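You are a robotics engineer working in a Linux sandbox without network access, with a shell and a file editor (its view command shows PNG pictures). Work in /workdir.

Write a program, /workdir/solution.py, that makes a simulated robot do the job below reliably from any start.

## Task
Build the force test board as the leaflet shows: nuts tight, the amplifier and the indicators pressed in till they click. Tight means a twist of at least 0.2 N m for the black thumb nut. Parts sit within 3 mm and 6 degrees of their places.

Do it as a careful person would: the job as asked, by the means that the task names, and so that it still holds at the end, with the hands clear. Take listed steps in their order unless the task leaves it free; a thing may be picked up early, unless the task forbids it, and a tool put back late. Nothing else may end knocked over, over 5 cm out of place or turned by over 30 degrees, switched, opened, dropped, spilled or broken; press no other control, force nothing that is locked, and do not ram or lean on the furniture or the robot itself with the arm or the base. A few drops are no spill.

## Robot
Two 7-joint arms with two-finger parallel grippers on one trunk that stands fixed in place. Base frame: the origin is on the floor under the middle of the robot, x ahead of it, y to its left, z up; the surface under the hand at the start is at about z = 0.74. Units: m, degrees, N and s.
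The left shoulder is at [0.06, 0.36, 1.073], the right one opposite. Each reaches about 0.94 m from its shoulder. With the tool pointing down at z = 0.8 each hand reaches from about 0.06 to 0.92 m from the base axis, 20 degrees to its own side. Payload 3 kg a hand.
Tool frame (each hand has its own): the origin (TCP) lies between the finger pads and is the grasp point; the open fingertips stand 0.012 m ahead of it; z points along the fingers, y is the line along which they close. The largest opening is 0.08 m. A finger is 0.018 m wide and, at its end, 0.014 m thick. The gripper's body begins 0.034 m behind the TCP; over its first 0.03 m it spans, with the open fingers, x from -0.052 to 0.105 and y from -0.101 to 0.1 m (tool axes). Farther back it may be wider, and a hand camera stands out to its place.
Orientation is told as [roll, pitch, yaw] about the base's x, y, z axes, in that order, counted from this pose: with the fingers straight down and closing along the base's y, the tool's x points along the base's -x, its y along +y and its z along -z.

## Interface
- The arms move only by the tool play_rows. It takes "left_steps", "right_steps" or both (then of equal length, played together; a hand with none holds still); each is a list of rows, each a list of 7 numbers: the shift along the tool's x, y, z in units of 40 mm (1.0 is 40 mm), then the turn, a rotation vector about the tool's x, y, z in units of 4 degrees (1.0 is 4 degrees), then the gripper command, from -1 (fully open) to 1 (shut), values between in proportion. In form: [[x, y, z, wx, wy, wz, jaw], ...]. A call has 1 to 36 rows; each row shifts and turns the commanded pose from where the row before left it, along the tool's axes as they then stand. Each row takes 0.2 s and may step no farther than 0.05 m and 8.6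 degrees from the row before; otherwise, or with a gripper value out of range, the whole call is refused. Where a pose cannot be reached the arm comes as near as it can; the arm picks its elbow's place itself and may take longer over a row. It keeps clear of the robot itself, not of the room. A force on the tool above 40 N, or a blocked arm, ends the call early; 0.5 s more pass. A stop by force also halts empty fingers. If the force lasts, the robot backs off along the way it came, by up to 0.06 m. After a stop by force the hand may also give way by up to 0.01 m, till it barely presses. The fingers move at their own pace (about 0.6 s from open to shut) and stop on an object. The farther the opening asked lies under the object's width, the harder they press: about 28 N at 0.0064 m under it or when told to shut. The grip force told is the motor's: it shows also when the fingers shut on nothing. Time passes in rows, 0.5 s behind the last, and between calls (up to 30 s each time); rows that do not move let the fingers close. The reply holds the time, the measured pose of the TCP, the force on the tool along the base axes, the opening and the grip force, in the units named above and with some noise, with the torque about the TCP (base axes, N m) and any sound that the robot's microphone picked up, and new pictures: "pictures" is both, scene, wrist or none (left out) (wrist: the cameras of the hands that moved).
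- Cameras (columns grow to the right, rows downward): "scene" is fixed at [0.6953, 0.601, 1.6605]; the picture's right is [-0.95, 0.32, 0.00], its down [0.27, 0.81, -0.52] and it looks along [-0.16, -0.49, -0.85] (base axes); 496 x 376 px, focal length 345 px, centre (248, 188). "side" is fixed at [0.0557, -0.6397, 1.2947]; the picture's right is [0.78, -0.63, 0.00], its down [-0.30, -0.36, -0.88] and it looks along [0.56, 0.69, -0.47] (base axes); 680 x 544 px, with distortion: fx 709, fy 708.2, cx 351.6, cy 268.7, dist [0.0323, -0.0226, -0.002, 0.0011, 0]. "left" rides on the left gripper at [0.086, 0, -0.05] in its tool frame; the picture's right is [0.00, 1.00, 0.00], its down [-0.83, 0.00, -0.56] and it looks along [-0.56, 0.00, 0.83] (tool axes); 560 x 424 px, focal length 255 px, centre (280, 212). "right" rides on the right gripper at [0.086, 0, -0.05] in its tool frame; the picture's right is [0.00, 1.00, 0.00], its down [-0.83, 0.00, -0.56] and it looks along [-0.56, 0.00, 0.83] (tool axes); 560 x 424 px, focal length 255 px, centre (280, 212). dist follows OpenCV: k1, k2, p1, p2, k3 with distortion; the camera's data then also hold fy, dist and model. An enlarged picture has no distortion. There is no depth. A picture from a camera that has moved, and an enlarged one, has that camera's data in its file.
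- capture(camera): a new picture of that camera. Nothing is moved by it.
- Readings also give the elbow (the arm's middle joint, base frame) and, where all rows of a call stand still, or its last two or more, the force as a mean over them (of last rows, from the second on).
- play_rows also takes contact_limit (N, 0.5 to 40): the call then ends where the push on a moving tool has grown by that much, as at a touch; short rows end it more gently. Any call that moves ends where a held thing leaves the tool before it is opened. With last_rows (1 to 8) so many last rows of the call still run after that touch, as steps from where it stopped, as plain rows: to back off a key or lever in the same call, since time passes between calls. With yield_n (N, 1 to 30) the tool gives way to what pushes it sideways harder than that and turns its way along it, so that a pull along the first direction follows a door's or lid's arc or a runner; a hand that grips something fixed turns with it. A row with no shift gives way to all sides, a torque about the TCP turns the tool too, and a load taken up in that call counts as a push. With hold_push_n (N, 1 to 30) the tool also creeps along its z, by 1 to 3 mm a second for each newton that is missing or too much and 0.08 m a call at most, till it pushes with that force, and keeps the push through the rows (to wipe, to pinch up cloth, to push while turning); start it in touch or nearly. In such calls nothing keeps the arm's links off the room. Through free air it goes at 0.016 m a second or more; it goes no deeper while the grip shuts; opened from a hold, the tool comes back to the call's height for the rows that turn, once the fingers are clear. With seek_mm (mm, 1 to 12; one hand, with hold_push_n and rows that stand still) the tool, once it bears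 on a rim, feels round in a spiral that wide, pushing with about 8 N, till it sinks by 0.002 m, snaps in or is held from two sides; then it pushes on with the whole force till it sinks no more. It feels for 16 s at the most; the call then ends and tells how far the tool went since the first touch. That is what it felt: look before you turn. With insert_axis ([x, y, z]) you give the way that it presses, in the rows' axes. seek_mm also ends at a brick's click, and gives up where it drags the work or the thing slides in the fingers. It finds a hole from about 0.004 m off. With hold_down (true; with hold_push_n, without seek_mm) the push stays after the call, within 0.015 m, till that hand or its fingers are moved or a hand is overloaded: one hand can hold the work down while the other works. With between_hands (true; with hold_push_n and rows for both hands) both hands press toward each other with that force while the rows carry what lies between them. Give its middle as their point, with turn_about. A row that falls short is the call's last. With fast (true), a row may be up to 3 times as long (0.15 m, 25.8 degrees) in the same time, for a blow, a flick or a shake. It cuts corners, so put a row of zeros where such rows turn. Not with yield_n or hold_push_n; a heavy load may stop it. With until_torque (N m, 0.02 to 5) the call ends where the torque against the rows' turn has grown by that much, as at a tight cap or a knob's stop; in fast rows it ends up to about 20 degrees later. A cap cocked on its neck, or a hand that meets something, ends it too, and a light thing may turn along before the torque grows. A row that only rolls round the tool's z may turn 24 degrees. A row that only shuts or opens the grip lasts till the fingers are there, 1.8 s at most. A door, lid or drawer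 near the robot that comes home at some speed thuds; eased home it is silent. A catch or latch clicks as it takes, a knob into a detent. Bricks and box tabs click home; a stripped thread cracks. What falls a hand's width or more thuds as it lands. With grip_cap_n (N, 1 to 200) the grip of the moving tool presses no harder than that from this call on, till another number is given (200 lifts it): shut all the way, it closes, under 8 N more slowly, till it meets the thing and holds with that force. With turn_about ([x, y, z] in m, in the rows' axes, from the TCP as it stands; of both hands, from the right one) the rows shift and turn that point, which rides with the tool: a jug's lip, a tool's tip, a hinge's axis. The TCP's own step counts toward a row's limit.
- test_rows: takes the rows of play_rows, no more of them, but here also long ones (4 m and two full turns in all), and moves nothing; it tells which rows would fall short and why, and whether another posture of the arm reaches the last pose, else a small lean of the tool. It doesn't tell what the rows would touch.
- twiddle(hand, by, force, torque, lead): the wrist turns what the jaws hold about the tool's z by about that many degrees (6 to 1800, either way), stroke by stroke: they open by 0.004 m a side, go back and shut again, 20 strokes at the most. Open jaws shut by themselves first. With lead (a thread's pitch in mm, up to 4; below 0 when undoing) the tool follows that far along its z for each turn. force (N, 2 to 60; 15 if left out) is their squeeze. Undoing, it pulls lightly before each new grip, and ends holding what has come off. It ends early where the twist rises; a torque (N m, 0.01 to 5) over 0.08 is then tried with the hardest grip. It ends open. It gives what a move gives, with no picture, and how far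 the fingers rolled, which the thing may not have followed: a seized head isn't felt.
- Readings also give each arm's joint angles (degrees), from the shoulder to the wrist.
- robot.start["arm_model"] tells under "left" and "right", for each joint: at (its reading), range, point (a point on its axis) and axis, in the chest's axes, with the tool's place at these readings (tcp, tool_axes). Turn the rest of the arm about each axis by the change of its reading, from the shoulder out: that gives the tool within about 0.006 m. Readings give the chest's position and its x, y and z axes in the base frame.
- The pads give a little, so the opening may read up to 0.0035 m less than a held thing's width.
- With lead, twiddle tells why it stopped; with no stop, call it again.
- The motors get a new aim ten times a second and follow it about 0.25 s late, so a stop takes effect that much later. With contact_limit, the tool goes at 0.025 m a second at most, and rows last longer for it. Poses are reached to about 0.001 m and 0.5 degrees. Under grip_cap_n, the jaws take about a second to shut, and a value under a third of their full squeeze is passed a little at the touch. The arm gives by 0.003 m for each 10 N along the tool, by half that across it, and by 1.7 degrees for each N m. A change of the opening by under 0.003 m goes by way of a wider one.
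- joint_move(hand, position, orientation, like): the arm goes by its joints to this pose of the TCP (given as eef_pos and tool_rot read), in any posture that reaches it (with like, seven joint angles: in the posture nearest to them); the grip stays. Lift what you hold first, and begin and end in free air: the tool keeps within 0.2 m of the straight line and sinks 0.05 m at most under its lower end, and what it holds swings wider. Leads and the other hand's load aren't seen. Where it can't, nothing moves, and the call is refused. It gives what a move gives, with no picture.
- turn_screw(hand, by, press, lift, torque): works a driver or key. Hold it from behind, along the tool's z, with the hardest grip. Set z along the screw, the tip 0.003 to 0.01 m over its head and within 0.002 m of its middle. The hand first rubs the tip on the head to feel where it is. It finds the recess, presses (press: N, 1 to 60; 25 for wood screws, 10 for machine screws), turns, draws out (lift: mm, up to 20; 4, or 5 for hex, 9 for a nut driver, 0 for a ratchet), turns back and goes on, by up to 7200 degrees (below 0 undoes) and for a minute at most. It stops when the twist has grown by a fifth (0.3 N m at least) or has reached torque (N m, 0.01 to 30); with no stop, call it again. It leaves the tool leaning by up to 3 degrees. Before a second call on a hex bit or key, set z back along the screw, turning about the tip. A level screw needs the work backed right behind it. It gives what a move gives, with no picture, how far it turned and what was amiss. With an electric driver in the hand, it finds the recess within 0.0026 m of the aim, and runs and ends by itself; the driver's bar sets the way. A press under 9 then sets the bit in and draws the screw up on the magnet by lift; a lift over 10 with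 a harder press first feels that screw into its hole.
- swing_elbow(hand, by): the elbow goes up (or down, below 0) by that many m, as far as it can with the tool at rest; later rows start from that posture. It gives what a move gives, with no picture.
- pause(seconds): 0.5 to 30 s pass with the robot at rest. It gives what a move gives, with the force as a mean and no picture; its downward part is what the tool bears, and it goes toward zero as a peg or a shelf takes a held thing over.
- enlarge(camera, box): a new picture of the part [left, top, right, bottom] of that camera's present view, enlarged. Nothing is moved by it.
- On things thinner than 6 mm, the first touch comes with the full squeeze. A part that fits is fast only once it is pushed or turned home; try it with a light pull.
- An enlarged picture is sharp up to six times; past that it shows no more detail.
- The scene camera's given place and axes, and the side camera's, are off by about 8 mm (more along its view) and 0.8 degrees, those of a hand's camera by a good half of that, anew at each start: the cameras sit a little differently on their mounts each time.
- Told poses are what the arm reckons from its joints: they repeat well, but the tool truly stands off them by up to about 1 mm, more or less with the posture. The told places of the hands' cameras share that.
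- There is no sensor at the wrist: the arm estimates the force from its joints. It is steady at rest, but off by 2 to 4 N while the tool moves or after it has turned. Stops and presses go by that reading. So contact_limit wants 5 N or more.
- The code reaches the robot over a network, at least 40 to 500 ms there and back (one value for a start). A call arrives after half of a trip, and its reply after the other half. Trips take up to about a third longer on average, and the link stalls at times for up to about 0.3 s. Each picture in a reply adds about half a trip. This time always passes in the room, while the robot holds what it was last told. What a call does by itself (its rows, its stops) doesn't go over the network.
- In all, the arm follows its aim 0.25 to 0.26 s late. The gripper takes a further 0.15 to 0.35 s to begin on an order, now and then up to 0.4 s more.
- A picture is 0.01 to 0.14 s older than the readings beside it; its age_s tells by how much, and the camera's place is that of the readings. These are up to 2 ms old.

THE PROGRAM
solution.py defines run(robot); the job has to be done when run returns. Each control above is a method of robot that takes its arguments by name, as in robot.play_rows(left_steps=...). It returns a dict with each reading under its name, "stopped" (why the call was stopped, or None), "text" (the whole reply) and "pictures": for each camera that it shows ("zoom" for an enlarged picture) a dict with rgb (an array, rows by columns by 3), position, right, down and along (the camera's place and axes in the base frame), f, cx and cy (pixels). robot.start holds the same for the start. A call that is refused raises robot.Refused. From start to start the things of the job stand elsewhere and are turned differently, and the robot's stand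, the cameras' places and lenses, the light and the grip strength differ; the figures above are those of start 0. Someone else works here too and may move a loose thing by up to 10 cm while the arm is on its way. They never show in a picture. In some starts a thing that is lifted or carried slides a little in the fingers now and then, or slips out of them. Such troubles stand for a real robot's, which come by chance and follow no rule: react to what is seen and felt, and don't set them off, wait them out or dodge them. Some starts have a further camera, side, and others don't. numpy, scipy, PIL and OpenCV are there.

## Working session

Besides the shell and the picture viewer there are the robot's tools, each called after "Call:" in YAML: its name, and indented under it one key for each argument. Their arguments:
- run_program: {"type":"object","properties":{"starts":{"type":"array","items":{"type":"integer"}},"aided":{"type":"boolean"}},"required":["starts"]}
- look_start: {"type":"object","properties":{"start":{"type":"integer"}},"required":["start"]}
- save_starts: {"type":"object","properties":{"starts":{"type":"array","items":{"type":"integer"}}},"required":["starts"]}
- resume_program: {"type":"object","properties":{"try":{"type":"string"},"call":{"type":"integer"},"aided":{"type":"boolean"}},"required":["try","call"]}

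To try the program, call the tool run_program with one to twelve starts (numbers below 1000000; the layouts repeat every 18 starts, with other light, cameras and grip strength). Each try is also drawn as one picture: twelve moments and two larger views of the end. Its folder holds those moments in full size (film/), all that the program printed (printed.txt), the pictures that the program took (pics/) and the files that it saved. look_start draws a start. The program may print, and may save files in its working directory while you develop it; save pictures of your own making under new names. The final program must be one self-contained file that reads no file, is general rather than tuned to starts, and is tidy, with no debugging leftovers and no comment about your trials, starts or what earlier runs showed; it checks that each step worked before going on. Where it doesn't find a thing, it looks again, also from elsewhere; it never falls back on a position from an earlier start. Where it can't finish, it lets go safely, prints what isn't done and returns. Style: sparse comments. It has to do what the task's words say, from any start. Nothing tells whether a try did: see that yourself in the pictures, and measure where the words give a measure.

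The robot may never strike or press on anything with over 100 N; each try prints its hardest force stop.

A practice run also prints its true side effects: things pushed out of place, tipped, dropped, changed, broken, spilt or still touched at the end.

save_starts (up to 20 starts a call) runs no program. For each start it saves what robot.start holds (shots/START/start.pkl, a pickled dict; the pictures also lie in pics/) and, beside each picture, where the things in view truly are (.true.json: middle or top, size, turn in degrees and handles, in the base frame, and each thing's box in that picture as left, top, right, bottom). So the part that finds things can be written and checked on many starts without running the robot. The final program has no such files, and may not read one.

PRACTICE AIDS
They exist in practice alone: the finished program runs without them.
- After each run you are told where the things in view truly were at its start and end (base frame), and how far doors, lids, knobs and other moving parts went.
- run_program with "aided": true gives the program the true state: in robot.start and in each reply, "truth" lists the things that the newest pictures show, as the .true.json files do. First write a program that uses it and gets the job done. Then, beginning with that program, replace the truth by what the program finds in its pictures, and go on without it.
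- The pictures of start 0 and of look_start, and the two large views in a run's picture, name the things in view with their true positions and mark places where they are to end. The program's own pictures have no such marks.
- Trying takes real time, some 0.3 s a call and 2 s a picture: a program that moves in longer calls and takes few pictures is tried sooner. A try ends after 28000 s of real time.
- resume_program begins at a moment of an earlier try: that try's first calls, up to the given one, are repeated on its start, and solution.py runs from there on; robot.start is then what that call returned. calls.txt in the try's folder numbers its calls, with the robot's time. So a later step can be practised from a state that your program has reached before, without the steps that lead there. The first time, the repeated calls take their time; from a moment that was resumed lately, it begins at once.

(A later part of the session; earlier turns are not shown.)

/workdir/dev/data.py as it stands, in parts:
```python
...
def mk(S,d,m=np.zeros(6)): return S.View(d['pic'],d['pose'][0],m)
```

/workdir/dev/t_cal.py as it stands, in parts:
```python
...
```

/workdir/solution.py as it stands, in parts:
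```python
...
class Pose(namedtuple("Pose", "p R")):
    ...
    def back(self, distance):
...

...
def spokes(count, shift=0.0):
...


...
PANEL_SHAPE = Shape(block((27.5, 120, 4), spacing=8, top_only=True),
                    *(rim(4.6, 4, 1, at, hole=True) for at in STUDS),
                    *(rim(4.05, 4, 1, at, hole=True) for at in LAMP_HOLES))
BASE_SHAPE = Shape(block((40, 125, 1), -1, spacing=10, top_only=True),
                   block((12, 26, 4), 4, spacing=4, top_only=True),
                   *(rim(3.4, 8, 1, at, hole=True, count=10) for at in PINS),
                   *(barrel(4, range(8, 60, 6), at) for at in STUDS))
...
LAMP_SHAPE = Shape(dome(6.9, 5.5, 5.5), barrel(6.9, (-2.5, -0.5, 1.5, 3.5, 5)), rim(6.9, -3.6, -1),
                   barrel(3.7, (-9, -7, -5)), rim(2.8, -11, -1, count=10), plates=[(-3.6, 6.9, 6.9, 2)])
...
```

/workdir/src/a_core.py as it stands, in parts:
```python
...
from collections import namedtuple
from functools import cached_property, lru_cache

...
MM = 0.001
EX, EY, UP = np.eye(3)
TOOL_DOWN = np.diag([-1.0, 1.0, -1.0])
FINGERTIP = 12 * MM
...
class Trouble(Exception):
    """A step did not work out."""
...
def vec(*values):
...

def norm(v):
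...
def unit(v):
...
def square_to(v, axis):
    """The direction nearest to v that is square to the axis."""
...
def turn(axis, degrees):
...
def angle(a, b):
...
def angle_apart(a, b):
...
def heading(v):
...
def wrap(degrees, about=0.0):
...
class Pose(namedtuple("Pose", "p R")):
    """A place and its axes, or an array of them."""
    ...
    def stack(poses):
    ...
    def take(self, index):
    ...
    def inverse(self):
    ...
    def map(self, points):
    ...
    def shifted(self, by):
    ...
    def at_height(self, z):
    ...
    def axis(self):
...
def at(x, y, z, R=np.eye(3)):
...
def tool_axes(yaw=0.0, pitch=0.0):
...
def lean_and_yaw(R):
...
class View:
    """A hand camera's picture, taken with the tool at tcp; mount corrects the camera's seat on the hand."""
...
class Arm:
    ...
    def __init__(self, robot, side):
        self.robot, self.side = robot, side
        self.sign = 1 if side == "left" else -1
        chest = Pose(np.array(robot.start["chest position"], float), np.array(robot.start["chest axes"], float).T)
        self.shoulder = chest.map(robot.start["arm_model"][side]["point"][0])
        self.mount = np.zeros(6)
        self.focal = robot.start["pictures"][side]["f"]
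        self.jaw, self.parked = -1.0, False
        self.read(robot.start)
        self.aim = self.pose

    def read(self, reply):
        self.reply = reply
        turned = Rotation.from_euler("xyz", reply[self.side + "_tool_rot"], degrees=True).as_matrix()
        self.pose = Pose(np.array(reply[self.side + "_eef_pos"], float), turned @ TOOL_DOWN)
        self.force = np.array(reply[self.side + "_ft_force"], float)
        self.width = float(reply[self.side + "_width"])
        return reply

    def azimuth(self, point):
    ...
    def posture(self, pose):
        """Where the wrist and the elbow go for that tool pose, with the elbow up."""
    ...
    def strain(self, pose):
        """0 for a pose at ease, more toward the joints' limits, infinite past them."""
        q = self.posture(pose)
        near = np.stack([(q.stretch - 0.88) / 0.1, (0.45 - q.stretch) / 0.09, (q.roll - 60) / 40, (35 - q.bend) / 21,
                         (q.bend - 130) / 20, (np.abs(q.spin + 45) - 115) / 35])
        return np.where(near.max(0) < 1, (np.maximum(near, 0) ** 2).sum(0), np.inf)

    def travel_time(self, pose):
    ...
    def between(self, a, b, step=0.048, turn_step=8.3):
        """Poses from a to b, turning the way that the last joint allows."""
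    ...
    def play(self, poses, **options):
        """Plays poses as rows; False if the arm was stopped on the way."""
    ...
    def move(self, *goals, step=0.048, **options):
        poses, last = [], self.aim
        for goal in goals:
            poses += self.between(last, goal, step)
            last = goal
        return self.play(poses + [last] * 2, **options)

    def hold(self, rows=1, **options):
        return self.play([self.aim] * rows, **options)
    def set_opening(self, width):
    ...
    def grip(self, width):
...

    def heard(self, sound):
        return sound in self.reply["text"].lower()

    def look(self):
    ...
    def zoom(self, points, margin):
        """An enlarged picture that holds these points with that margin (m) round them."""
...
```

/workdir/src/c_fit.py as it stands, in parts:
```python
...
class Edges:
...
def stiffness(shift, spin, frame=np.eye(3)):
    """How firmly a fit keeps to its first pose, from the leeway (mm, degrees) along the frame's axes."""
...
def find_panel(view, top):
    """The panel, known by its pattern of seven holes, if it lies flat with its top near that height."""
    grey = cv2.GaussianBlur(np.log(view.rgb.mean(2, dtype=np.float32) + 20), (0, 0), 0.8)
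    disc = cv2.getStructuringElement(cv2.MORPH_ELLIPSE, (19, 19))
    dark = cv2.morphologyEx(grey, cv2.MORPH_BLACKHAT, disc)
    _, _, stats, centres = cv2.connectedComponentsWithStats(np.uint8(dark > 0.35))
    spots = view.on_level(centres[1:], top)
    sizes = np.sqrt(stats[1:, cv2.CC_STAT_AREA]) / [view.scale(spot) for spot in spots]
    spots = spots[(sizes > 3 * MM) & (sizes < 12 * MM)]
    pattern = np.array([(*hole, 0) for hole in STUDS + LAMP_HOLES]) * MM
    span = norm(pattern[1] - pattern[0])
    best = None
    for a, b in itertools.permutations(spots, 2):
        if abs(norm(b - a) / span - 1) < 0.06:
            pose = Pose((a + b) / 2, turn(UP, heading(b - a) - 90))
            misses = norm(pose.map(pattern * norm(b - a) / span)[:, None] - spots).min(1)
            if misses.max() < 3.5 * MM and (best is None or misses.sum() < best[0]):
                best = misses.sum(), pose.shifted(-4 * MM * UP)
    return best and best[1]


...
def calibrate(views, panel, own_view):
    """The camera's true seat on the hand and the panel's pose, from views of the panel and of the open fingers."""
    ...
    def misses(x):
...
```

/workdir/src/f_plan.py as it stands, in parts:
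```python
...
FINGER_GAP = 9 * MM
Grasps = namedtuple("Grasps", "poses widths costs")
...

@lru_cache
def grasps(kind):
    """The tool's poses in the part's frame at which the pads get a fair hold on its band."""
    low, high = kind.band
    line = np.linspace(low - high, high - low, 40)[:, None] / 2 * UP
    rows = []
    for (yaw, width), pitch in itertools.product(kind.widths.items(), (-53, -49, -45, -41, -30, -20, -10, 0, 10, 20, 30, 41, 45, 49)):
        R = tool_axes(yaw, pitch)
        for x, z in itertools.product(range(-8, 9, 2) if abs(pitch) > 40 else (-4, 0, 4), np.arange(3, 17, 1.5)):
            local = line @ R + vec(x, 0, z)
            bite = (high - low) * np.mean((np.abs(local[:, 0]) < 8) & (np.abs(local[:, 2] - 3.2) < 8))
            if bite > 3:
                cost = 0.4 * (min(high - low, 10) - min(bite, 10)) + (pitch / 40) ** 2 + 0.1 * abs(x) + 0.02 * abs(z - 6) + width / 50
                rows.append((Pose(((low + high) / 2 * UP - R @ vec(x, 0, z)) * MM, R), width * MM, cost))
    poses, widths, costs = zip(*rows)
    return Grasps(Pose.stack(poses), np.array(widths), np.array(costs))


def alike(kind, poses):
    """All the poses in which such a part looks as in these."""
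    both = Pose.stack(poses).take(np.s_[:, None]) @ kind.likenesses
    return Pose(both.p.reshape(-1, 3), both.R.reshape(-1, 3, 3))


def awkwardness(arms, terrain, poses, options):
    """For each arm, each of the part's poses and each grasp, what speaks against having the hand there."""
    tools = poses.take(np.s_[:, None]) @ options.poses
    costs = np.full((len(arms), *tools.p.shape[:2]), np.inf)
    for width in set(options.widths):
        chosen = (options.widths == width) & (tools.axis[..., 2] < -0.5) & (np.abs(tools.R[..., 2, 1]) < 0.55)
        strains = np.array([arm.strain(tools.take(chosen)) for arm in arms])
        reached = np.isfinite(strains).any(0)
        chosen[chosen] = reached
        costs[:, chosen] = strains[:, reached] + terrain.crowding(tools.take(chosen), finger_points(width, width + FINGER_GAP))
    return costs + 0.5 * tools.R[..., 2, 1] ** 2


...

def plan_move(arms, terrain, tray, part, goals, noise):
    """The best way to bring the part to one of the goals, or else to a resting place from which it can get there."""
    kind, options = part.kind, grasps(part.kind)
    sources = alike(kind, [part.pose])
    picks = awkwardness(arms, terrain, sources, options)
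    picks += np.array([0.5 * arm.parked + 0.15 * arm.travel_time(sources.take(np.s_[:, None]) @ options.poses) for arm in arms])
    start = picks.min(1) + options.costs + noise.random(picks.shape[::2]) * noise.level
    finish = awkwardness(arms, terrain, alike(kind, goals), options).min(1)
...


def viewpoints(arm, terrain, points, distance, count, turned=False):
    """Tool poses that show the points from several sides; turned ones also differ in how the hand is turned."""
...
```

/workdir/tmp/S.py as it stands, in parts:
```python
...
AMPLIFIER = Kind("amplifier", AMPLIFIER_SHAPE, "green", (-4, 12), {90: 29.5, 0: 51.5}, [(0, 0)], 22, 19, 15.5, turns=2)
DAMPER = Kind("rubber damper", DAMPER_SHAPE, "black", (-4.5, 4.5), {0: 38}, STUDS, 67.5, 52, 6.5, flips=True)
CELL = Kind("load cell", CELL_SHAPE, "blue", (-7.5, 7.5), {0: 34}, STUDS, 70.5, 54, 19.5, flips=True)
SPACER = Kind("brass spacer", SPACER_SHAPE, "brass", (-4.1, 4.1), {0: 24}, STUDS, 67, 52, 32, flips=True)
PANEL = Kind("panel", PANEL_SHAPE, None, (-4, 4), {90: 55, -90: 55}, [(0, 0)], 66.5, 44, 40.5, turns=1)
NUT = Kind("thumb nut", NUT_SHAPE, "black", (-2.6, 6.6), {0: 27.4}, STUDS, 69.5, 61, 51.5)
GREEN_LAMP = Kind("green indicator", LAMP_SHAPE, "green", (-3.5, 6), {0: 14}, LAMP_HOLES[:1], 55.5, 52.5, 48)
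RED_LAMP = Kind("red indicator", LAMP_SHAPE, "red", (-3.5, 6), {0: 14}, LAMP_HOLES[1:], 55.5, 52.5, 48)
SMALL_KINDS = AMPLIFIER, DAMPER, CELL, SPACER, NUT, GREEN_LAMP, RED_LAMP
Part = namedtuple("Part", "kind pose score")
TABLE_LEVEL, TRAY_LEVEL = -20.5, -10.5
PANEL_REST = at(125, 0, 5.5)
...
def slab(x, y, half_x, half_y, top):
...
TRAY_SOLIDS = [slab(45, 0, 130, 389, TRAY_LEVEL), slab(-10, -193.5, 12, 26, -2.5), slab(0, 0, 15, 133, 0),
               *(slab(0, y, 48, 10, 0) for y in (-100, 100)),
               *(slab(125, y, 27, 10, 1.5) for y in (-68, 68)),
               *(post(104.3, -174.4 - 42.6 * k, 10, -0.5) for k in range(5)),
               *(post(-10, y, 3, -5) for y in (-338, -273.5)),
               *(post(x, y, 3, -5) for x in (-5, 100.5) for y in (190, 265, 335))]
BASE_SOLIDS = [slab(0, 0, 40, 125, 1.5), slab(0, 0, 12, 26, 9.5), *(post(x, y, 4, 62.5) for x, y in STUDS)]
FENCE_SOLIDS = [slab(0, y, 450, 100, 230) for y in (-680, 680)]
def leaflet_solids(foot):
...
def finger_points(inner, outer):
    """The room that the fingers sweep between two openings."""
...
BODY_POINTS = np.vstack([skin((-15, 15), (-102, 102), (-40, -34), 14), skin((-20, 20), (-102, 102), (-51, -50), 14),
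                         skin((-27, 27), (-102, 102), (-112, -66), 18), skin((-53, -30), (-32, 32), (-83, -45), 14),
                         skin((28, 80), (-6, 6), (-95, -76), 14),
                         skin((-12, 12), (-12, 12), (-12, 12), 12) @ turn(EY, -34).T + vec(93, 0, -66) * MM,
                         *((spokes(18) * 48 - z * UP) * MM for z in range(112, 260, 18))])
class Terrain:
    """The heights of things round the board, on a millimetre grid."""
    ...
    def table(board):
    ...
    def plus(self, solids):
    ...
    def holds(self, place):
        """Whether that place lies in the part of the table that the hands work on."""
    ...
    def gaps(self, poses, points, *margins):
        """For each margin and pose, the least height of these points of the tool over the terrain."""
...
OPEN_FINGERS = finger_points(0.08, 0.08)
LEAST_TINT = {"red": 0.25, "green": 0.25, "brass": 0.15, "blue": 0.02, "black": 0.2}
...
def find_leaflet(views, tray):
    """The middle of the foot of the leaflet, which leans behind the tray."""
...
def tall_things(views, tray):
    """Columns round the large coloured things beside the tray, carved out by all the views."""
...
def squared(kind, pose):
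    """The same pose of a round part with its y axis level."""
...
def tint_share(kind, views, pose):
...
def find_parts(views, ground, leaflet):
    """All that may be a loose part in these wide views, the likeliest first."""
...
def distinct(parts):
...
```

```bash
cd /workdir && python3 - <<'E'
import re
def sub(f,a,b,n=1):
    s=open(f).read(); assert s.count(a)>=1,(f,a); open(f,'w').write(s.replace(a,b) if n==0 else s.replace(a,b,n))
A='src/a_core.py'
sub(A,"        self.jaw, self.parked = -1.0, False\n        self.read(robot.start)\n        self.aim = self.pose\n",
"        self.jaw, self.parked, self.clicked, self.balks = -1.0, False, False, []\n        self.read(robot.start)\n        self.aim = self.pose\n        self.rest = Pose(self.shoulder + vec(0.3, self.sign * 0.14, 0.03), TOOL_DOWN)\n")
sub(A,"""        self.width = float(reply[self.side + "_width"])
        return reply
""","""        self.torque = np.array(reply[self.side + "_ft_torque"], float)
        self.width = float(reply[self.side + "_width"])
        self.clicked |= "heard: snap" in reply.get("text", "")

    @property
    def holding(self):
        return self.jaw == 1 and self.width > 4 * MM
""")
sub(A,"""        \"\"\"0 for a pose at ease, more toward the joints' limits, infinite past them.\"\"\"""","""        \"\"\"0 for a pose at ease, more toward the joints' limits and where the arm has failed, infinite past the limits.\"\"\"""")
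sub(A,"""        return np.where(near.max(0) < 1, (np.maximum(near, 0) ** 2).sum(0), np.inf)
""","""        failures = sum((norm(pose.p - balk.p) < 0.06) & (angle_apart(pose.R, balk.R) < 22) for balk in self.balks)
        return np.where(near.max(0) < 1, (np.maximum(near, 0) ** 2).sum(0) + 2.0 * failures, np.inf)
""")
sub(A,"""        poses, last = [], self.aim
        for goal in goals:
            poses += self.between(last, goal, step)
            last = goal
        return self.play(poses + [last] * 2, **options)
""","""        poses, last = [], self.aim
        for goal in goals:
            if norm(goal.p - last.p) > 1e-5 or angle_apart(goal.R, last.R) > 0.01:
                poses += self.between(last, goal, step) + [goal]
            last = goal
        return self.play(poses + [last], **options)
""")
sub(A,"""    def heard(self, sound):
        return sound in self.reply["text"].lower()
""","""    def push(self, force, rows=4, **options):
        down = [float(v) for v in -self.aim.R[2]]
        self.hold(rows, hold_push_n=force, insert_axis=down, **options)
        self.aim = self.pose

    def twiddle(self, **options):
        self.read(self.robot.twiddle(hand=self.side, **options))
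        self.aim = self.pose
        self.set_opening(self.width)
""")
sub('src/c_fit.py',"                best = misses.sum(), pose.shifted(-4 * MM * UP)","                best = misses.sum(), pose.shifted((pose.p - view.eye.p) * (span / norm(b - a) - 1) - 4 * MM * UP)")
F='src/f_plan.py'
s=open(F).read()
a=s.index('@lru_cache'); b=s.index('def alike')
s=s[:a]+'''@lru_cache
def grasps(kind):
    """The tool's poses in the part's frame at which the pads get a fair hold, on its band or from end to end."""
    low, high = kind.band
    line = np.linspace(low - high, high - low, 40)[:, None] / 2 * UP
    slants = [37, 41, 45, 49, 53, 127, 131, 135, 139, 143]
    pitches = {wrap(sign * pitch) for pitch in (0, 10, 20, 30, 60, 75, 90, 105, 120, 150, 165, 180, *slants)
               for sign in (-1, 1) if pitch <= 90 or not kind.flips and kind is not PANEL}
    rows = []
    for (yaw, width), pitch in itertools.product(kind.widths.items(), sorted(pitches)):
        R = tool_axes(yaw, pitch)
        for x, z in itertools.product(range(-8, 9, 2) if abs(pitch) in slants else (-4, 0, 4), np.arange(3, 17, 1.5)):
            local = line @ R + vec(x, 0, z)
            bite = (high - low) * np.mean((np.abs(local[:, 0]) < 8) & (np.abs(local[:, 2] - 3.2) < 8))
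            if bite > 3:
                cost = 0.4 * (min(high - low, 10) - min(bite, 10)) + 0.1 * abs(x) + 0.02 * abs(z - 6) + width / 50
                rows.append((Pose(((low + high) / 2 * UP - R @ vec(x, 0, z)) * MM, R), width * MM, cost))
    if kind.round:
        reach = 8.5 if kind.shape is LAMP_SHAPE else kind.widths[0] / 2 + 5
        for x, z, roll in itertools.product((-4, 0, 4), np.arange(reach, 3, -1.5), (-90, 90)):
            R = turn(EX, roll)
            rows.append((Pose(-R @ vec(x, 0, z) * MM, R), np.ptp(kind.shape.points[:, 2]), 1.5 + 0.1 * abs(x) + 0.1 * z))
    poses, widths, costs = zip(*rows)
    return Grasps(Pose.stack(poses), np.array(widths), np.array(costs))


'''+s[b:]
s=s.replace("    return costs + 0.5 * tools.R[..., 2, 1] ** 2\n","    return costs + 2.5 * (1 + tools.axis[..., 2]) + 0.5 * tools.R[..., 2, 1] ** 2\n")
s=s.replace("def plan_move(arms, terrain, tray, part, goals, noise):","def plan_move(arms, terrain, tray, part, goals):").replace(" + options.costs + noise.random(picks.shape[::2]) * noise.level"," + options.costs")
s=s.replace("def viewpoints(",'''def plan_release(arm, terrain, kind, hold, width, targets, most):
    """The tool's best pose with the held part on a target, and the least lift (up to most) that the hand needs there."""
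    parts = alike(kind, targets)
    tools, fingers = parts @ hold, finger_points(width, width + FINGER_GAP)
    costs, lifts = np.full(len(tools.p), np.inf), np.zeros(len(tools.p))
    for lift in np.arange(most, -1e-6, -MM):
        crowding = terrain.crowding(tools.shifted(lift * UP), fingers) + 2 * lift / most
        lifts[crowding < costs + 0.3] = lift
        costs = np.minimum(costs, crowding)
    costs += arm.strain(tools) + 0.3 * arm.travel_time(tools) + 2.5 * (1 + tools.axis[:, 2])
    best = np.argmin(costs)
    if not np.isfinite(costs[best]):
        raise Trouble(f"no room to let go of the {kind.name} as it is held")
    return parts.take(best), lifts[best], best // len(kind.likenesses.p)


def plan_way(arm, terrain, goal, points, hub):
    """Corners of the shortest free way to the goal for the tool with these points; it may swerve toward the hub."""
    def corners(pose, z):
        raised = pose.at_height(max(z, pose.p[2]))
        return [[raised], [raised, raised.shifted(0.08 * unit((hub - pose.p) * vec(1, 1, 0)))]]

    low = min(arm.aim.p[2], goal.p[2])
    ways = [(z + 0.05 * len(out + back), out + back[::-1]) for z in np.arange(low, max(low, 1.1) + 0.01, 0.02)
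            for out in corners(arm.aim, z) for back in corners(goal, z)]
    free = []
    for _, way in sorted(ways, key=lambda entry: entry[0]):
        poses = Pose.stack([pose for a, b in zip(way, way[1:]) for pose in arm.between(a, b, 0.015, 6)])
        close, wide = terrain.gaps(poses, np.vstack([points, BODY_POINTS]), 7, 18)
        ends = np.minimum(norm((poses.p - arm.aim.p)[:, :2]), norm((poses.p - goal.p)[:, :2])) < 0.04
        if (close > 10 * MM).all() and ((wide > 15 * MM) | ends).all():
            if np.isfinite(arm.strain(poses)).all():
                return way + [goal]
            free.append(way)
    if not free:
        raise Trouble("no free way for the hand")
    return free[0] + [goal]


def viewpoints(''')
open(F,'w').write(s)
E
cat > src/g_job.py <<'E'


# ---------------------------------------------------------------- the job

STEPS = (AMPLIFIER,), (DAMPER,), (CELL,), (SPACER,), (PANEL,), (NUT,), (GREEN_LAMP, RED_LAMP)
SNAPPING = AMPLIFIER, GREEN_LAMP, RED_LAMP
PANEL_TOP = 0.77
NUT_LEAD, NUT_TORQUE = 1.25, 0.3
PANEL_CORNERS = slab(0, 0, 28, 120, 4)


class Job:
    def __init__(self, robot):
        self.robot = robot
        self.faults = Trouble, robot.Refused
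        self.arms = [Arm(robot, "left"), Arm(robot, "right")]
        self.loose, self.misses, self.fitted, self.rounds = [], [], [], 0

    # -- what is known

    def free_seats(self, kind):
        return [k for k in range(len(kind.seats)) if (kind, k) not in self.fitted]

    def built(self):
        return ([self.board.map(solid) for solid in BASE_SOLIDS]
                + [(self.board @ kind.seats[k]).map(kind.shape.points) for kind, k in self.fitted])

    def ground(self):
        return self.bare.plus(self.built())

    def terrain(self):
        likely = [part for kind in (*SMALL_KINDS, PANEL) for rank, part in enumerate(self.candidates([kind]))
                  if part.score > 0.5 or rank < len(self.free_seats(kind))]
        return self.room.plus(self.built() + [part.pose.map(part.kind.shape.points) for part in likely])

    def trust(self, part):
        return part.score - 0.2 * sum(kind is part.kind and norm(place - part.pose.p) < 15 * MM for kind, place in self.misses)

    def candidates(self, kinds):
        return sorted((part for part in self.loose if part.kind in kinds and self.trust(part) > 0.25), key=self.trust, reverse=True)

    def forget(self, part):
        self.loose = [other for other in self.loose if other is not part]

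    def is_built_in(self, part):
        reach = 0.6 * min(part.kind.radius, 0.02)
        return any(norm(part.pose.p - self.board.map(kind.seats[k].p)) < reach for kind, k in self.fitted)

    def seat_under(self, part):
        """The free seat that the part already stands on, if any."""
        for k in self.free_seats(part.kind):
            off = (self.board @ part.kind.seats[k]).inverse() @ part.pose
            if norm(off.p[:2]) < 3 * MM and off.p[2] < part.kind.touch and angle_apart(off.R, part.kind.likenesses.R).min() < 20:
                return k
        return None

    # -- getting about

    def go(self, arm, goal, terrain, load=np.zeros((0, 3))):
        """Takes the tool to the goal through free air; load holds the points of what it carries."""
        points = np.vstack([finger_points(*sorted((arm.width, arm.width if arm.holding else 0.04 * (1 - arm.jaw)))), load])
        way = plan_way(arm, terrain, goal, points, self.tray.p - 0.05 * EX)
        arm.parked = False
        if not arm.move(*way):
            raise Trouble("the hand was stopped on its way")
        if norm(arm.pose.p - goal.p) > 4 * MM or angle_apart(arm.pose.R, goal.R) > 3:
            arm.balks.append(goal)
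            raise Trouble("the hand didn't get there")

    def park(self, arm, terrain):
        if not arm.parked:
            arm.set_opening(0.08 if arm.pose.p[2] > 0.95 else arm.width)
            self.go(arm, arm.rest, terrain)
            arm.parked = True

    def travel(self, arm, goal, terrain, **options):
        self.park(self.arms[arm is self.arms[0]], terrain)
        self.go(arm, goal, terrain, **options)

    def arm_for(self, place):
        return max(self.arms, key=lambda arm: arm.sign * place[1] - 0.1 * arm.parked)

    def views_of(self, arm, points, distance, count, margin=None, turned=False):
        """Pictures of the points from several sides; enlarged ones if a margin is given."""
        terrain, views = self.terrain(), []
        poses = viewpoints(arm, terrain, points, distance, count, turned)
        while poses:
            pose = poses.pop(int(np.argmin(arm.travel_time(Pose.stack(poses)))))
            if margin is None:
                self.open_wide(arm, terrain)
            try:
                self.travel(arm, pose, terrain)
            except Trouble:
                continue
            views.append(arm.look() if margin is None else arm.zoom(points, margin))
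        if not views:
            raise Trouble("no place to look from")
        return views

    def open_wide(self, arm, terrain):
        if arm.jaw > -1:
            lift = max(0.0, 20 * MM - terrain.above(arm.aim.map(OPEN_FINGERS), 7).min())
            arm.move(arm.aim.shifted(min(lift, 0.08) * UP))
            arm.grip(0.08)

    # -- looking round

    def locate_panel(self):
        start = self.robot.start
        for arm in self.arms:
            panel = find_panel(View(start["pictures"][arm.side], arm.pose.p, arm.mount), PANEL_TOP)
            if panel:
                return panel
        for x, y, arm in itertools.product((0.55, 0.45, 0.65), (0.25, 0.05), self.arms):
            other = self.arms[arm is self.arms[0]]
            other.move(other.rest)
            arm.move(Pose(vec(x, arm.sign * y, 1.05), TOOL_DOWN))
            panel = find_panel(arm.look(), PANEL_TOP)
            if panel:
                return panel
        raise Trouble("the panel isn't in sight")

    def lay_out(self, tray, *solids):
        self.tray = self.board = tray
        self.bare = Terrain.table(tray).plus(tray.map(solid) for solid in TRAY_SOLIDS)
        self.room = self.bare.plus([tray.map(solid) for solid in FENCE_SOLIDS] + list(solids))

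    def true_camera(self, arm, panel):
        for distance in (0.27, 0.3, 0.25):
            views = self.views_of(arm, panel.map(PANEL_CORNERS), distance, 5, 12 * MM, turned=True)
            try:
                arm.mount, panel = calibrate(views, panel, arm.look())
                return panel
            except Trouble:
                panel = find_panel(arm.look(), panel.p[2] + 4 * MM) or panel
        raise Trouble(f"the {arm.side} camera can't be trued")

    def sweep(self, arm, forward=0.0):
        """Wide pictures of this arm's half of the table."""
        terrain, views = self.terrain(), []
        self.open_wide(arm, terrain)
        for x, y in ((0.02, 0.09), (0.02, 0.28), (0.02, 0.47), (-0.13, 0.47), (-0.13, 0.28), (-0.13, 0.09)):
            pose = Pose(self.tray.p + vec(x + forward, arm.sign * y, 0.29), TOOL_DOWN)
            line = [pose.shifted(t * (arm.shoulder + 0.45 * EX - pose.p) * vec(1, 1, 0)) for t in np.linspace(0, 1, 30)]
            try:
                self.travel(arm, next((pose for pose in line if arm.strain(pose) < 0.7), pose), terrain)
            except Trouble:
                continue
            views.append(arm.look())
        return views

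    def survey(self):
        panel = self.locate_panel()
        tray = Pose(panel.p - PANEL_REST.p, np.eye(3))
        self.lay_out(tray, *(tray.map(slab(0, y, 450, 100, 230)) for y in (-520, 520)),
                     *(solid for y in (-100, 100) for solid in leaflet_solids(tray @ at(195, y, TABLE_LEVEL))))
        views = []
        for arm in self.arms:
            panel = self.true_camera(arm, panel)
            views += self.sweep(arm)
        near = [view for view in views if abs(view.tool.p[1] - tray.p[1]) < 0.35]
        base = fit(BASE_SHAPE, near, [tray.at_height(panel.p[2] - PANEL_REST.p[2]).shifted(way * r * MM) for way in spokes(8) for r in (1, 6)],
                   stiffness((20, 20, 0.3), (0.02, 0.02, 3)), fine=0.8)[0]
        if base.score < 0.4:
            raise Trouble("the board's base isn't beside the panel")
        self.leaflet = find_leaflet(near, base.pose)
        self.lay_out(base.pose, *leaflet_solids(self.leaflet), *tall_things(views, base.pose))
        self.loose = [Part(PANEL, panel, 1.0)]
        self.take_stock(views)

    def take_stock(self, views):
        panels = [part.pose.map(PANEL_SHAPE.points) for part in self.loose if part.kind is PANEL]
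        found = find_parts(views, self.ground().plus(panels), self.leaflet)
        self.loose = distinct(self.loose + [part for part in found if not self.is_built_in(part)])
        if self.free_seats(PANEL) and not panels:
            poses = (find_panel(view, self.tray.p[2] + top * MM) for view in views for top in (10, 40, -10))
            self.loose += [Part(PANEL, pose, 1.0) for pose in itertools.islice(filter(None, poses), 1)]

    def look_round(self, place):
        ring = vec(*place[:2], self.tray.p[2]) + 0.09 * spokes(8)
        self.take_stock(self.views_of(self.arm_for(place), ring, 0.28, 3))

    def look_everywhere(self):
        self.rounds += 1
        forward = (0.0, -0.07, 0.05)[self.rounds % 3]
        self.take_stock([view for arm in sorted(self.arms, key=lambda arm: arm.parked) for view in self.sweep(arm, forward)])

    def inspect(self, part):
        """What lies there and how, from close by."""
        arm, ground = self.arm_for(part.pose.p), self.ground()
        if part.kind is PANEL:
            kinds, sight = [PANEL], (part.pose.map(PANEL_CORNERS), 0.26, 2, 10 * MM)
        else:
            kinds = [kind for kind in SMALL_KINDS if kind.tint == part.kind.tint]
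            sight = part.pose.p[None], 0.19, 2 + (self.trust(part) < 0.5), part.kind.radius + 12 * MM
        views = self.views_of(arm, *sight)
        found = max((recognise(kind, views, part.pose, ground) for kind in kinds), key=lambda part: part.score)
        self.forget(part)
        if found.score < 0.5 or self.is_built_in(found):
            self.misses.append((part.kind, part.pose.p))
            raise Trouble(f"the {part.kind.name} isn't where it was seen")
        self.loose = [other for other in self.loose if len(distinct([other, found])) > 1] + [found]
        return found

    def sight_board(self, views):
        shape, seat = (BASE_SHAPE, at(0, 0, 0)) if self.free_seats(PANEL) else (PANEL_SHAPE, PANEL.seats[0])
        tries = [(self.board @ seat).shifted(2 * MM * way) for way in (0 * UP, *spokes(6))]
        best = fit(shape, views, tries, stiffness((2, 2, 0.5), (0.05, 0.05, 0.3)), reach=2.5)[0]
        if best.score > 0.45:
            self.board = best.pose @ seat.inverse()

    # -- picking and placing

    def pick(self, move, kind, terrain):
        """Takes the part; gives where it lay."""
        arm, source = move.arm, move.source
        way = square_to(UP, (source @ move.hold).R[:, 1])
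        arm.set_opening(move.width + FINGER_GAP)
        self.travel(arm, (source @ move.hold).shifted(0.04 * way), terrain)
        view = arm.zoom(source.p, min(kind.radius, 0.06) + 8 * MM)
        seen = fit(kind.shape, [view], [source.shifted(3 * MM * v) for v in (0 * UP, *spokes(6))],
                   stiffness((5, 5, 0.2), (0.3, 0.3, 0.01 if kind.round and abs(source.R[2, 2]) > 0.9 else 2)), reach=3)[0]
        if seen.score < 0.4 or norm(seen.pose.p - source.p) > 4 * MM:
            raise Trouble(f"the {kind.name} has moved")
        grasp = seen.pose @ move.hold
        arm.move(grasp.shifted(0.04 * way))
        if not arm.move(grasp, contact_limit=8):
            short = (arm.pose.p - grasp.p) @ way
            arm.move(arm.aim.shifted((1.5 * MM if short < 2.5 * MM else 0.04) * way))
            if short >= 2.5 * MM:
                arm.balks.append(grasp)
                raise Trouble(f"the fingers met something by the {kind.name}")
        arm.grip(0)
        if abs(arm.width + MM - move.width) > 3 * MM:
            arm.grip(max(move.width, arm.width) + FINGER_GAP)
            arm.move(grasp.shifted(0.04 * way))
            raise Trouble(f"the fingers didn't get the {kind.name}")
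        arm.move(grasp.shifted(0.04 * way), step=0.012)
        return seen.pose

    def in_hand(self, arm, kind, hold, view):
        """The tool's pose in the held part's frame, as the picture shows it."""
        expected = view.tool @ hold.inverse()
        best = fit(kind.shape, [view], [expected], stiffness((1.5, 0.5, 1.5), (1, 4, 1), view.tool.R), reach=2)[0]
        slips = [view.tool @ at(x, 0, z) @ hold.inverse() for x in range(-12, 13, 4) for z in range(-8, 17, 4)]
        slips = [Pose(pose.p, turn(view.tool.R[:, 1], pitch) @ pose.R) for pose in slips for pitch in range(-36, 37, 12)]
        other = fit(kind.shape, [view], slips, stiffness((4, 0.5, 4), (1, 10, 1), view.tool.R), reach=3)[0]
        best = other if other.score > best.score + 0.06 else best
        if best.score < 0.3:
            raise Trouble(f"the {kind.name} doesn't show in the hand")
        return best.pose.inverse() @ view.tool

    def line_up(self, move, kind, terrain, targets, most, over, seats):
        """Holds the part at that height over a target, by what the camera shows of both."""
        arm, hold = move.arm, move.hold
        for _ in range(4):
            target, lift, index = plan_release(arm, terrain, kind, hold, move.width, targets, most)
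            load = hold.inverse().map(kind.shape.points[::3])
            self.travel(arm, (target @ hold).shifted(over * UP), terrain, load=load)
            if not arm.holding:
                raise Trouble(f"the {kind.name} has slipped out")
            view = arm.zoom([target.p + over * UP, target.p + 0.3 * kind.touch * UP], min(kind.radius, 0.05) + 22 * MM)
            hold = self.in_hand(arm, kind, hold, view)
            if seats and kind is not PANEL:
                self.sight_board([view])
                targets = [self.board @ kind.seats[k] for k in seats]
            target, lift, index = plan_release(arm, terrain, kind, hold, move.width, targets, most)
            tool = (target @ hold).shifted(over * UP)
            if norm(tool.p - arm.pose.p) < 6 * MM and angle_apart(tool.R, arm.pose.R) < 6:
                return move._replace(hold=hold), target @ hold, lift, index
        raise Trouble(f"the {kind.name} won't line up")

    def let_go(self, arm):
        arm.grip(arm.width + FINGER_GAP)
        arm.move(arm.aim.shifted(0.035 * UP), step=0.015)

    def lay_down(self, move, kind, terrain, targets):
        arm = move.arm
        move, tool, lift, index = self.line_up(move, kind, terrain, targets, 6 * MM, 0.035, None)
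        arm.move(tool.shifted(0.035 * UP))
        arm.move(tool.shifted(lift * UP), contact_limit=6)
        self.let_go(arm)
        self.loose.append(Part(kind, squared(kind, targets[index]), 0.9))

    def insert(self, move, kind, terrain):
        """Puts the held part on a free seat, and gives that seat."""
        arm, seats = move.arm, self.free_seats(kind)
        over = kind.touch + 0.02
        for _ in range(3):
            targets = [self.board @ kind.seats[k] for k in seats]
            move, tool, lift, index = self.line_up(move, kind, terrain, targets, kind.entry + 2 * MM, over, seats)
            arm.clicked = False
            arm.move(tool.shifted(over * UP))
            arm.move(tool.shifted((kind.touch + 4 * MM) * UP), contact_limit=8)
            free = arm.move(tool.shifted(lift * UP), step=2 * MM, contact_limit=6)
            above = arm.pose.p[2] - tool.p[2]
            if not free and arm.holding and not arm.clicked and (kind in SNAPPING or above > kind.entry + 4 * MM):
                arm.push(12 if kind in SNAPPING else 8, 2, seek_mm=4)
                above = arm.pose.p[2] - tool.p[2]
            if arm.clicked or not arm.holding or above < max(lift + MM, (kind.entry + kind.touch) / 2):
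                self.let_go(arm)
                return seats[index]
            arm.move(arm.aim.at_height(tool.p[2] + over), step=0.01)
        raise Trouble(f"the {kind.name} won't go on")

    # -- making a part fast

    def stand_over(self, arm, kind, seat, terrain, opening, avoid=None):
        """Brings the hand upright over the seat, turned so that it can work there with that opening."""
        top = seat.p + (kind.shape.points[:, 2].max() + FINGERTIP + 2 * MM) * UP
        tools = Pose.stack([Pose(top, tool_axes(yaw)) for yaw in range(0, 360, 15)])
        costs = arm.strain(tools) + 0.3 * arm.travel_time(tools)
        costs += np.minimum(terrain.crowding(tools.shifted(kind.entry * UP), finger_points(opening, opening)), 20)
        if avoid is not None:
            costs += 5 * (angle_apart(tools.R, avoid) < 50)
        self.travel(arm, tools.take(np.argmin(costs)).at_height(seat.p[2] + kind.touch + 0.035), terrain)

    def gauge(self, arm, kind, k):
        """How high over its seat the part sits; None if it doesn't show there."""
        seat = self.board @ kind.seats[k]
        view = arm.zoom([seat.p, seat.p + kind.touch * UP], min(kind.radius, 0.05) + 20 * MM)
        if kind is not PANEL:
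            self.sight_board([view])
            seat = self.board @ kind.seats[k]
        tries = [seat.shifted(height * UP) for height in np.arange(0, kind.touch + 2 * MM, 1.5 * MM)]
        best = fit(kind.shape, [view], tries, stiffness((0.4, 0.4, 2), (1, 1, 0.3)), reach=2)[0]
        tinted = kind.tint is None or tint_share(kind, [view], best.pose) > LEAST_TINT[kind.tint]
        return best.pose.p[2] - seat.p[2] if best.score > 0.4 and tinted else None

    def press(self, arm, kind, seat, opening):
        """Pushes the part home with the fingertips."""
        start = arm.aim
        home = Pose(seat.p + (kind.shape.points[:, 2].max() + FINGERTIP) * UP, start.R)
        if kind.seats[0].p[1]:
            home = home.at_height(max(home.p[2], self.board.p[2] + 0.032)) if kind not in SNAPPING else home
        arm.grip(opening)
        arm.move(home.shifted(-MM * UP), step=3 * MM, contact_limit=7)
        for force in (12, 20, 28) if kind in SNAPPING else ():
            if not arm.clicked:
                arm.push(force)
        arm.move(start, step=0.015)

    def is_tight(self, arm):
        """Tries the nut between the open fingers with a slow turn."""
        arm.grip(0)
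        start, before = arm.aim, arm.torque
        arm.play([start @ at(0, 0, 0, turn(UP, step)) for step in np.arange(1, 25) * 0.8], until_torque=NUT_TORQUE - 0.05)
        tight = bool(arm.reply["stopped"]) and (arm.torque - before)[2] > 0.2
        arm.grip(NUT.widths[0] * MM + FINGER_GAP)
        return tight

    def screw(self, arm, seat, height):
        """Turns the nut on for a while; True once it is tight."""
        start = arm.aim
        arm.grip(NUT.widths[0] * MM + FINGER_GAP)
        grasp = Pose(seat.p + (max(height, 0) + 7.5 * MM) * UP, start.R)
        arm.move(Pose(vec(*grasp.p[:2], start.p[2]), start.R))
        arm.move(grasp, contact_limit=8)
        tight = height < MM and self.is_tight(arm)
        if not tight:
            arm.twiddle(by=1800, lead=NUT_LEAD, torque=NUT_TORQUE)
        arm.move(arm.aim.at_height(start.p[2]), step=0.015)
        return tight

    def make_fast(self, arm, kind, k):
        """Sees that the part is on its seat and pressed or screwed home."""
        terrain, avoid, blind = self.terrain(), None, 0
        opening = {NUT: NUT.widths[0] * MM + FINGER_GAP}.get(kind, 12 * MM if kind.flips else 0.0)
        for attempt in range(14 if kind is NUT else 4):
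            self.stand_over(arm, kind, self.board @ kind.seats[k], terrain, opening, avoid)
            height = self.gauge(arm, kind, k)
            seat, avoid = self.board @ kind.seats[k], None
            if height is None:
                blind, avoid = blind + 1, arm.aim.R
                if blind > 1:
                    break
            elif kind is NUT:
                if self.screw(arm, seat, height):
                    return
            elif height < 2 * MM and (kind not in SNAPPING or arm.clicked or attempt > 1):
                return
            else:
                self.press(arm, kind, seat, opening)
        raise Trouble(f"the {kind.name} isn't home")

    # -- the steps

    def next_part(self, kinds):
        wanted = [kind for kind in kinds if self.free_seats(kind)]
        for _ in range(2):
            parts = self.candidates(wanted) or self.candidates([kind for kind in SMALL_KINDS if kind.tint == wanted[0].tint
                                                                and len(self.candidates([kind])) > len(self.free_seats(kind))])
            if parts:
                return max(parts, key=lambda part: min(self.trust(part), 0.55) + 0.01 * part.score + 0.3 * (self.seat_under(part) is not None)
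                           + 0.05 * (part.kind.shape is LAMP_SHAPE and part.pose.axis[2] < 0.7))
            self.look_everywhere()
        raise Trouble(f"no {wanted[0].name} is in sight")

    def advance(self, kinds):
        """Fits one part, or brings it a stage nearer to that."""
        self.focus = None
        part = self.next_part(kinds)
        self.focus = part.pose.p
        part = self.inspect(part)
        kind = part.kind
        if kind not in kinds or not self.free_seats(kind):
            return
        self.forget(part)
        arm, seat = self.arm_for(part.pose.p), self.seat_under(part)
        if seat is None:
            terrain = self.terrain()
            goals = [(self.board @ kind.seats[k]).shifted(kind.entry * UP) for k in self.free_seats(kind)]
            move = plan_move(self.arms, terrain, self.tray, part, goals)
            arm = move.arm
            if kind is PANEL:
                self.sight_board(self.views_of(arm, self.board.map(slab(0, 0, 40, 125, 30)), 0.26, 2, 10 * MM))
            source = self.pick(move, kind, terrain)
            try:
                if move.targets is not goals:
                    return self.lay_down(move, kind, terrain, move.targets)
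                seat = self.insert(move, kind, terrain)
            except self.faults:
                self.focus = arm.pose.p
                if arm.holding:
                    self.lay_down(move, kind, terrain, [source])
                    self.focus = None
                raise
        self.focus = self.board.map(kind.seats[seat].p)
        self.make_fast(arm, kind, seat)
        self.fitted.append((kind, seat))
        self.loose = [other for other in self.loose if not self.is_built_in(other)]

    def empty_hands(self):
        """Sets down, right below, whatever a hand still holds."""
        for arm in self.arms:
            if arm.holding:
                drop = self.terrain().above(arm.aim.map(np.vstack([finger_points(arm.width, arm.width), BODY_POINTS])), 2).min()
                arm.move(arm.aim.shifted((3 * MM - drop) * UP), contact_limit=6)
                self.focus = arm.pose.p
                self.let_go(arm)

    def complete(self, kinds):
        for _ in range(8 + 6 * sum(len(kind.seats) for kind in kinds)):
            try:
                self.advance(kinds)
            except self.faults as trouble:
                print("trying again:", trouble)
                with suppress(*self.faults):
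                    self.empty_hands()
                    if self.focus is not None:
                        self.look_round(self.focus)
            if not any(self.free_seats(kind) for kind in kinds):
                return
        raise Trouble(f"gave up on the {kinds[-1].name}")

    def withdraw(self):
        self.empty_hands()
        for arm in self.arms:
            with suppress(*self.faults):
                self.park(arm, self.terrain())


def run(robot):
    job = Job(robot)
    try:
        job.survey()
        for kinds in STEPS:
            job.complete(kinds)
        print("The board is built.")
    except job.faults as trouble:
        missing = [kind.name for kinds in STEPS for kind in kinds for _ in job.free_seats(kind)]
        print(f"Stopped: {trouble}. Not done: {', '.join(missing)}.")
    if hasattr(job, "room"):
        job.withdraw()
E
sed -i 's/^from functools import/from contextlib import suppress\nfrom functools import/' src/a_core.py
cat > dev/wrap.py <<'E'


# ================= DEBUG WRAPPER (development only)
import builtins, pickle, time, traceback, os, resource
_F=open('log.txt','w'); _N=[0]; _T=[0.0]; _D=[0]
def _f(x):
    if isinstance(x,Pose): 
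        return '(%s t%.0f h%.0f y%.0f)'%(_f(x.p),angle(x.axis,UP),heading(x.axis),heading(x.R[:,0]))
    if isinstance(x,np.ndarray): return '['+' '.join('%.1f'%v for v in x.ravel()*1e3)+']'
    if isinstance(x,Part): return '%s %s s%.2f'%(x.kind.name,_f(x.pose),x.score)
    if isinstance(x,Kind): return x.name
    if isinstance(x,Arm): return x.side
    if isinstance(x,(float,np.floating)): return '%.4g'%x
    return str(x)
def dbg(*a): builtins.print('%6.1f'%_T[0],' '*_D[0]+' '.join(_f(x) for x in a),file=_F,flush=True)
def print(*a): builtins.print(*a); dbg('PRINT',*a)
def _rel(J,q): return Pose(q.p-J.tray.p,q.R)
_read=Arm.read
def _read2(self,reply):
    _read(self,reply); _T[0]=reply['time']
    x=[l for l in reply.get('text','').split('\n') if l and not l.startswith(('left_','right_','chest','time','left j','right j','stops so far'))] if _T[0]>0 else []
    if x: dbg('   >',self.side[0],_f(self.pose.p),'F',np.round(self.force,1).tolist(),'Tz%.3f'%self.torque[2],'w%.1f'%(self.width*1e3),' | '.join(l.replace('the force on the tool changed by as much as was asked; the commanded pose now lies on the row\'s line, as far along as the tool got','TOUCH')[:200] for l in x))
Arm.read=_read2
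_VIEWS=[]
def _pic(name):
    orig=getattr(Arm,name)
    def f(self,*a,**k):
        v=orig(self,*a,**k); _N[0]+=1; v.n=_N[0]; _VIEWS.append(dict(n=v.n,side=self.side,tcp=v.tool.p,mount=self.mount,t=_T[0],width=self.width)); return v
    setattr(Arm,name,f)
_pic('look'); _pic('zoom')
_FITS=[]; _fit=fit
def fit(shape,views,poses,*a,**k):
    r=_fit(shape,views,poses,*a,**k); _FITS.append((r[0],[getattr(v,'n',0) for v in views],poses[0])); return r
_REC=[]
def _save(J):
    pickle.dump(dict(views=_VIEWS,rec=_REC),open('D.pkl','wb'))
def _keep(tag,kind,i,**k):
    r,ns,first=_FITS[i]; _REC.append(dict(tag=tag,kind=getattr(kind,'name',kind),views=ns,pose=tuple(r.pose),score=r.score,first=tuple(first),t=_T[0],**k))
    return 'pic%s s%.2f d%s %.1fdeg'%(ns,r.score,_f(r.pose.p-first.p),angle_apart(r.pose.R,first.R))
def _wrap(name,before=None,after=None,obj=None):
    obj=obj or Job; orig=getattr(obj,name)
    def f(self,*a,**k):
        if before: before(self,*a,**k)
        n=len(_FITS); r=err=None
        try: r=orig(self,*a,**k); return r
        except Exception as e: err=e; raise
        finally:
            try:
                if after: after(self,n,r,err,*a,**k)
            except Exception: dbg('WRAPERR',traceback.format_exc()[-300:])
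    setattr(obj,name,f)
_wrap('true_camera',after=lambda J,n,r,e,arm,p:dbg('cal',arm,arm.mount[:3],np.round(np.degrees(arm.mount[3:]),2).tolist(),r,e))
def _after_survey(J,n,r,e):
    if e: return
    dbg('tray',J.tray,'leaflet',_rel(J,J.leaflet),'cpu',time.process_time())
    pickle.dump(dict(tray=tuple(J.tray),leaflet=tuple(J.leaflet),room=(J.room.corner,np.uint16(J.room.height*1e4)[::1]),loose=[(p.kind.name,tuple(p.pose),p.score) for p in J.loose]),open('W.pkl','wb'))
_wrap('survey',after=_after_survey)
_wrap('take_stock',after=lambda J,n,r,e,v:dbg('stock',[x.n for x in v],'; '.join('%s %d,%d t%.0f %.2f'%(p.kind.name.split()[-1][:3]+p.kind.name[0],*((p.pose.p-J.tray.p)[:2]*1e3),angle(p.pose.axis,UP),p.score) for p in J.loose)))
_rec=recognise; _LAST=[]
def recognise(kind,views,*a):
    r=_rec(kind,views,*a); _LAST.append((r,[v.n for v in views])); return r
def _after_inspect(J,n,r,e,p):
    dbg('INSPECT',p._replace(pose=_rel(J,p.pose)),'->',*[q._replace(pose=_rel(J,q.pose)) for q,_ in _LAST],_LAST and _LAST[0][1],e or '')
    for q,ns in _LAST: _REC.append(dict(tag='inspect',kind=q.kind.name,views=ns,pose=tuple(q.pose),score=q.score,first=tuple(p.pose),t=_T[0]))
_wrap('inspect',before=lambda J,p:_LAST.clear(),after=_after_inspect)
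def _before_pick(J,m,kind,T):
    tool=m.source@m.hold; dbg(' plan',m.arm,'w%.0f'%(m.width*1e3),'pitch%.0f'%np.degrees(np.arctan2(m.hold.R[2,0],-m.hold.R[2,2])),'at',m.hold.inverse().p,'tilt%.0f yaw%.0f'%(angle(tool.axis,-UP),lean_and_yaw(tool.R)[1]),'to',_rel(J,m.targets[0]),'strain %.1f crowd %.1f'%(m.arm.strain(tool),T.crowding(Pose.stack([tool]),finger_points(m.width,m.width+FINGER_GAP))[0]))
_wrap('pick',before=_before_pick,after=lambda J,n,r,e,m,kind,T:dbg(' pick',_keep('pre',kind,n) if len(_FITS)>n else '','w%.1f'%(m.arm.width*1e3),e or ''))
def _after_hand(J,n,r,e,arm,kind,hold,v):
    dbg(' hand',_keep('hand',kind,n),'| other s%.2f'%_FITS[n+1][0].score,e or ('moved',(r.inverse().p-hold.inverse().p),'%.1fdeg'%angle_apart(r.R,hold.R)).__repr__() if e else 'moved %s %.1fdeg'%(_f(r.inverse().p-hold.inverse().p),angle_apart(r.R,hold.R))); _keep('hand2',kind,n+1)
_wrap('in_hand',after=_after_hand)
_wrap('sight_board',after=lambda J,n,r,e,v:dbg(' board',_keep('board','BASE' if J.free_seats(PANEL) else 'panel',n),_rel(J,J.board).p,'%.2f'%heading(J.board.R[:,0])))
def _after_line(J,n,r,e,m,*a):
    if r: dbg(' lined',r[1].p,'tilt%.0f yaw%.0f'%(angle(r[1].axis,-UP),lean_and_yaw(r[1].R)[1]),'lift %.1f'%(r[2]*1e3),'i',r[3])
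    else: dbg(' lined',e)
_wrap('line_up',after=_after_line)
_wrap('let_go',before=lambda J,arm:dbg(' let go',arm.pose.p,'w%.1f'%(arm.width*1e3),'click',arm.clicked))
_wrap('gauge',after=lambda J,n,r,e,arm,kind,k:dbg(' gauge',kind,k,_keep('gauge',kind,-1),'h',r and '%.1f'%(r*1e3)))
_wrap('press',before=lambda J,*a:dbg(' press'))
_wrap('is_tight',after=lambda J,n,r,e,arm:dbg(' tight?',r))
_wrap('go',after=lambda J,n,r,e,arm,goal,*a,**k:e and dbg(' go FAILED',arm,e,goal,'at',arm.pose,'strain',float(arm.strain(goal)),[round(float(x),2) for x in arm.posture(goal) if np.ndim(x)==0],arm.reply[arm.side+'_joint angles']))
_wrap('advance',after=lambda J,n,r,e,kinds:(_save(J),_FITS.clear()))
_wrap('make_fast',after=lambda J,n,r,e,arm,kind,k:dbg('DONE' if not e else 'NOT FAST',kind,k,e or ''))
_run=run
def run(robot):
    try: _run(robot)
    except Exception: dbg('CRASH',traceback.format_exc()); builtins.print(traceback.format_exc()[-600:])
    _save(None); dbg('END cpu',time.process_time(),'MB',resource.getrusage(resource.RUSAGE_SELF).ru_maxrss//1024)
E
cat > mk.sh <<'E'
#!/bin/bash
# usage: mk.sh [extra dev file]  -> solution.py with the debug wrapper
cd /workdir; cat src/[a-z]_*.py dev/wrap.py "$@" > solution.py; python3 -m py_compile solution.py && python3 -m pyflakes solution.py 2>/dev/null | head
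E
chmod +x mk.sh; echo "STEPS=STEPS[:2]" > dev/only2.py; ./mk.sh dev/only2.py; python3 dev/t_cal.py | cut -c1-200
```

```text
37 left [0, 1, 1] d [ 0.19  0.23 -0.94] [-0.02 -0.04 -0.19] panel [ 0.13  0.4  -0.03] 0.09 base [0.19 0.1  0.78] 0.07 s0.86
37 right [0, 1, 1] d [ 0.09  0.13 -0.59] [ 0.05 -0.02  0.07] panel [ 0.06 -0.1  -0.71] -0.07 base [ 0.2   0.33 -0.24] -0.06 s0.85
39 left [0, 1, 1] d [-0.11  0.35  0.01] [0.07 0.   0.07] panel [-0.06  0.54 -0.3 ] -0.06 base [ 0.06  0.69 -0.63] -0.07 s0.88
39 right [0, 1, 1] d [ 0.31 -0.21 -0.53] [-0.11 -0.04  0.11] panel [0.1  0.43 0.67] -0.10 base [0.49 0.77 1.41] -0.12 s0.84
41 left [0, 1, 1] d [ 1.28 -0.21 -0.11] [-0.07 -0.26  0.01] panel [-0.67 -0.83  0.06] -0.12 base [-0.23 -0.68  1.2 ] -0.09 s0.84
41 right [0, 1, 1] d [ 0.61 -0.97  0.32] [-0.03 -0.13  0.09] panel [-0.46 -0.12  0.04] 0.03 base [-0.46  0.02  0.72] 0.05 s0.79
42 left [0, 1, 1] d [ 0.36  0.17 -0.56] [-0.01 -0.12  0.03] panel [-0.16  0.26 -0.06] -0.08 base [-0.08  0.2   0.45] -0.05 s0.87
42 right [0, 1, 1] d [-1.21  0.66 -0.53] [-0.    0.27 -0.16] panel [ 0.31  1.2  -0.58] -0.14 base [ 0.29  1.64 -0.27] -0.07 s0.81
43 left [0, 1, 1] d [ 0.61 -0.1  -0.51] [-0.01 -0.12 -0.04] panel [-0.14  0.2   0.17] 0.09 base [-0.36 -0.36  0.64] 0.07 s0.85
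43 right [0, 1, 1] d [ 1.49 -0.17 -0.75] [-0.11 -0.37  0.25] panel [ 0.67 -0.98  0.02] 0.04 base [ 0.94 -1.25 -0.26] 0.03 s0.90
46 left [0, 1, 1] d [-0.56  0.34 -0.52] [ 0.01  0.18 -0.35] panel [-0.52 -0.2  -0.32] -0.02 base [-0.72 -0.14  0.82] -0.02 s0.85
46 right [0, 1, 1] d [-0.39  0.19  0.03] [ 0.04  0.09 -0.26] panel [ 0.21 -0.25  1.16] -0.01 base [ 0.27 -0.2   1.37] 0.01 s0.82
47 left [0, 1, 1] d [ 0.03  0.61 -1.1 ] [ 0.07 -0.03  0.09] panel [0.19 0.13 0.1 ] 0.06 base [-0.09 -0.05  0.69] 0.03 s0.84
47 right [0, 1, 1] d [ 0.09 -0.06 -0.16] [-0.03 -0.   -0.04] panel [-0.26  0.44 -0.25] -0.04 base [-0.12  0.47  0.45] -0.00 s0.86
52 left [0, 1, 1] d [ 0.69  1.36 -1.2 ] [ 0.16 -0.2   0.01] panel [ 0.14 -0.27 -1.86] 0.09 base [-0.16 -0.72 -0.87] 0.07 s0.83
52 right [0, 1, 1] d [-1.25 -1.28 -0.24] [-0.2   0.29 -0.21] panel [-0.22  0.77  0.82] -0.17 base [0.02 1.08 2.  ] -0.05 s0.81
```

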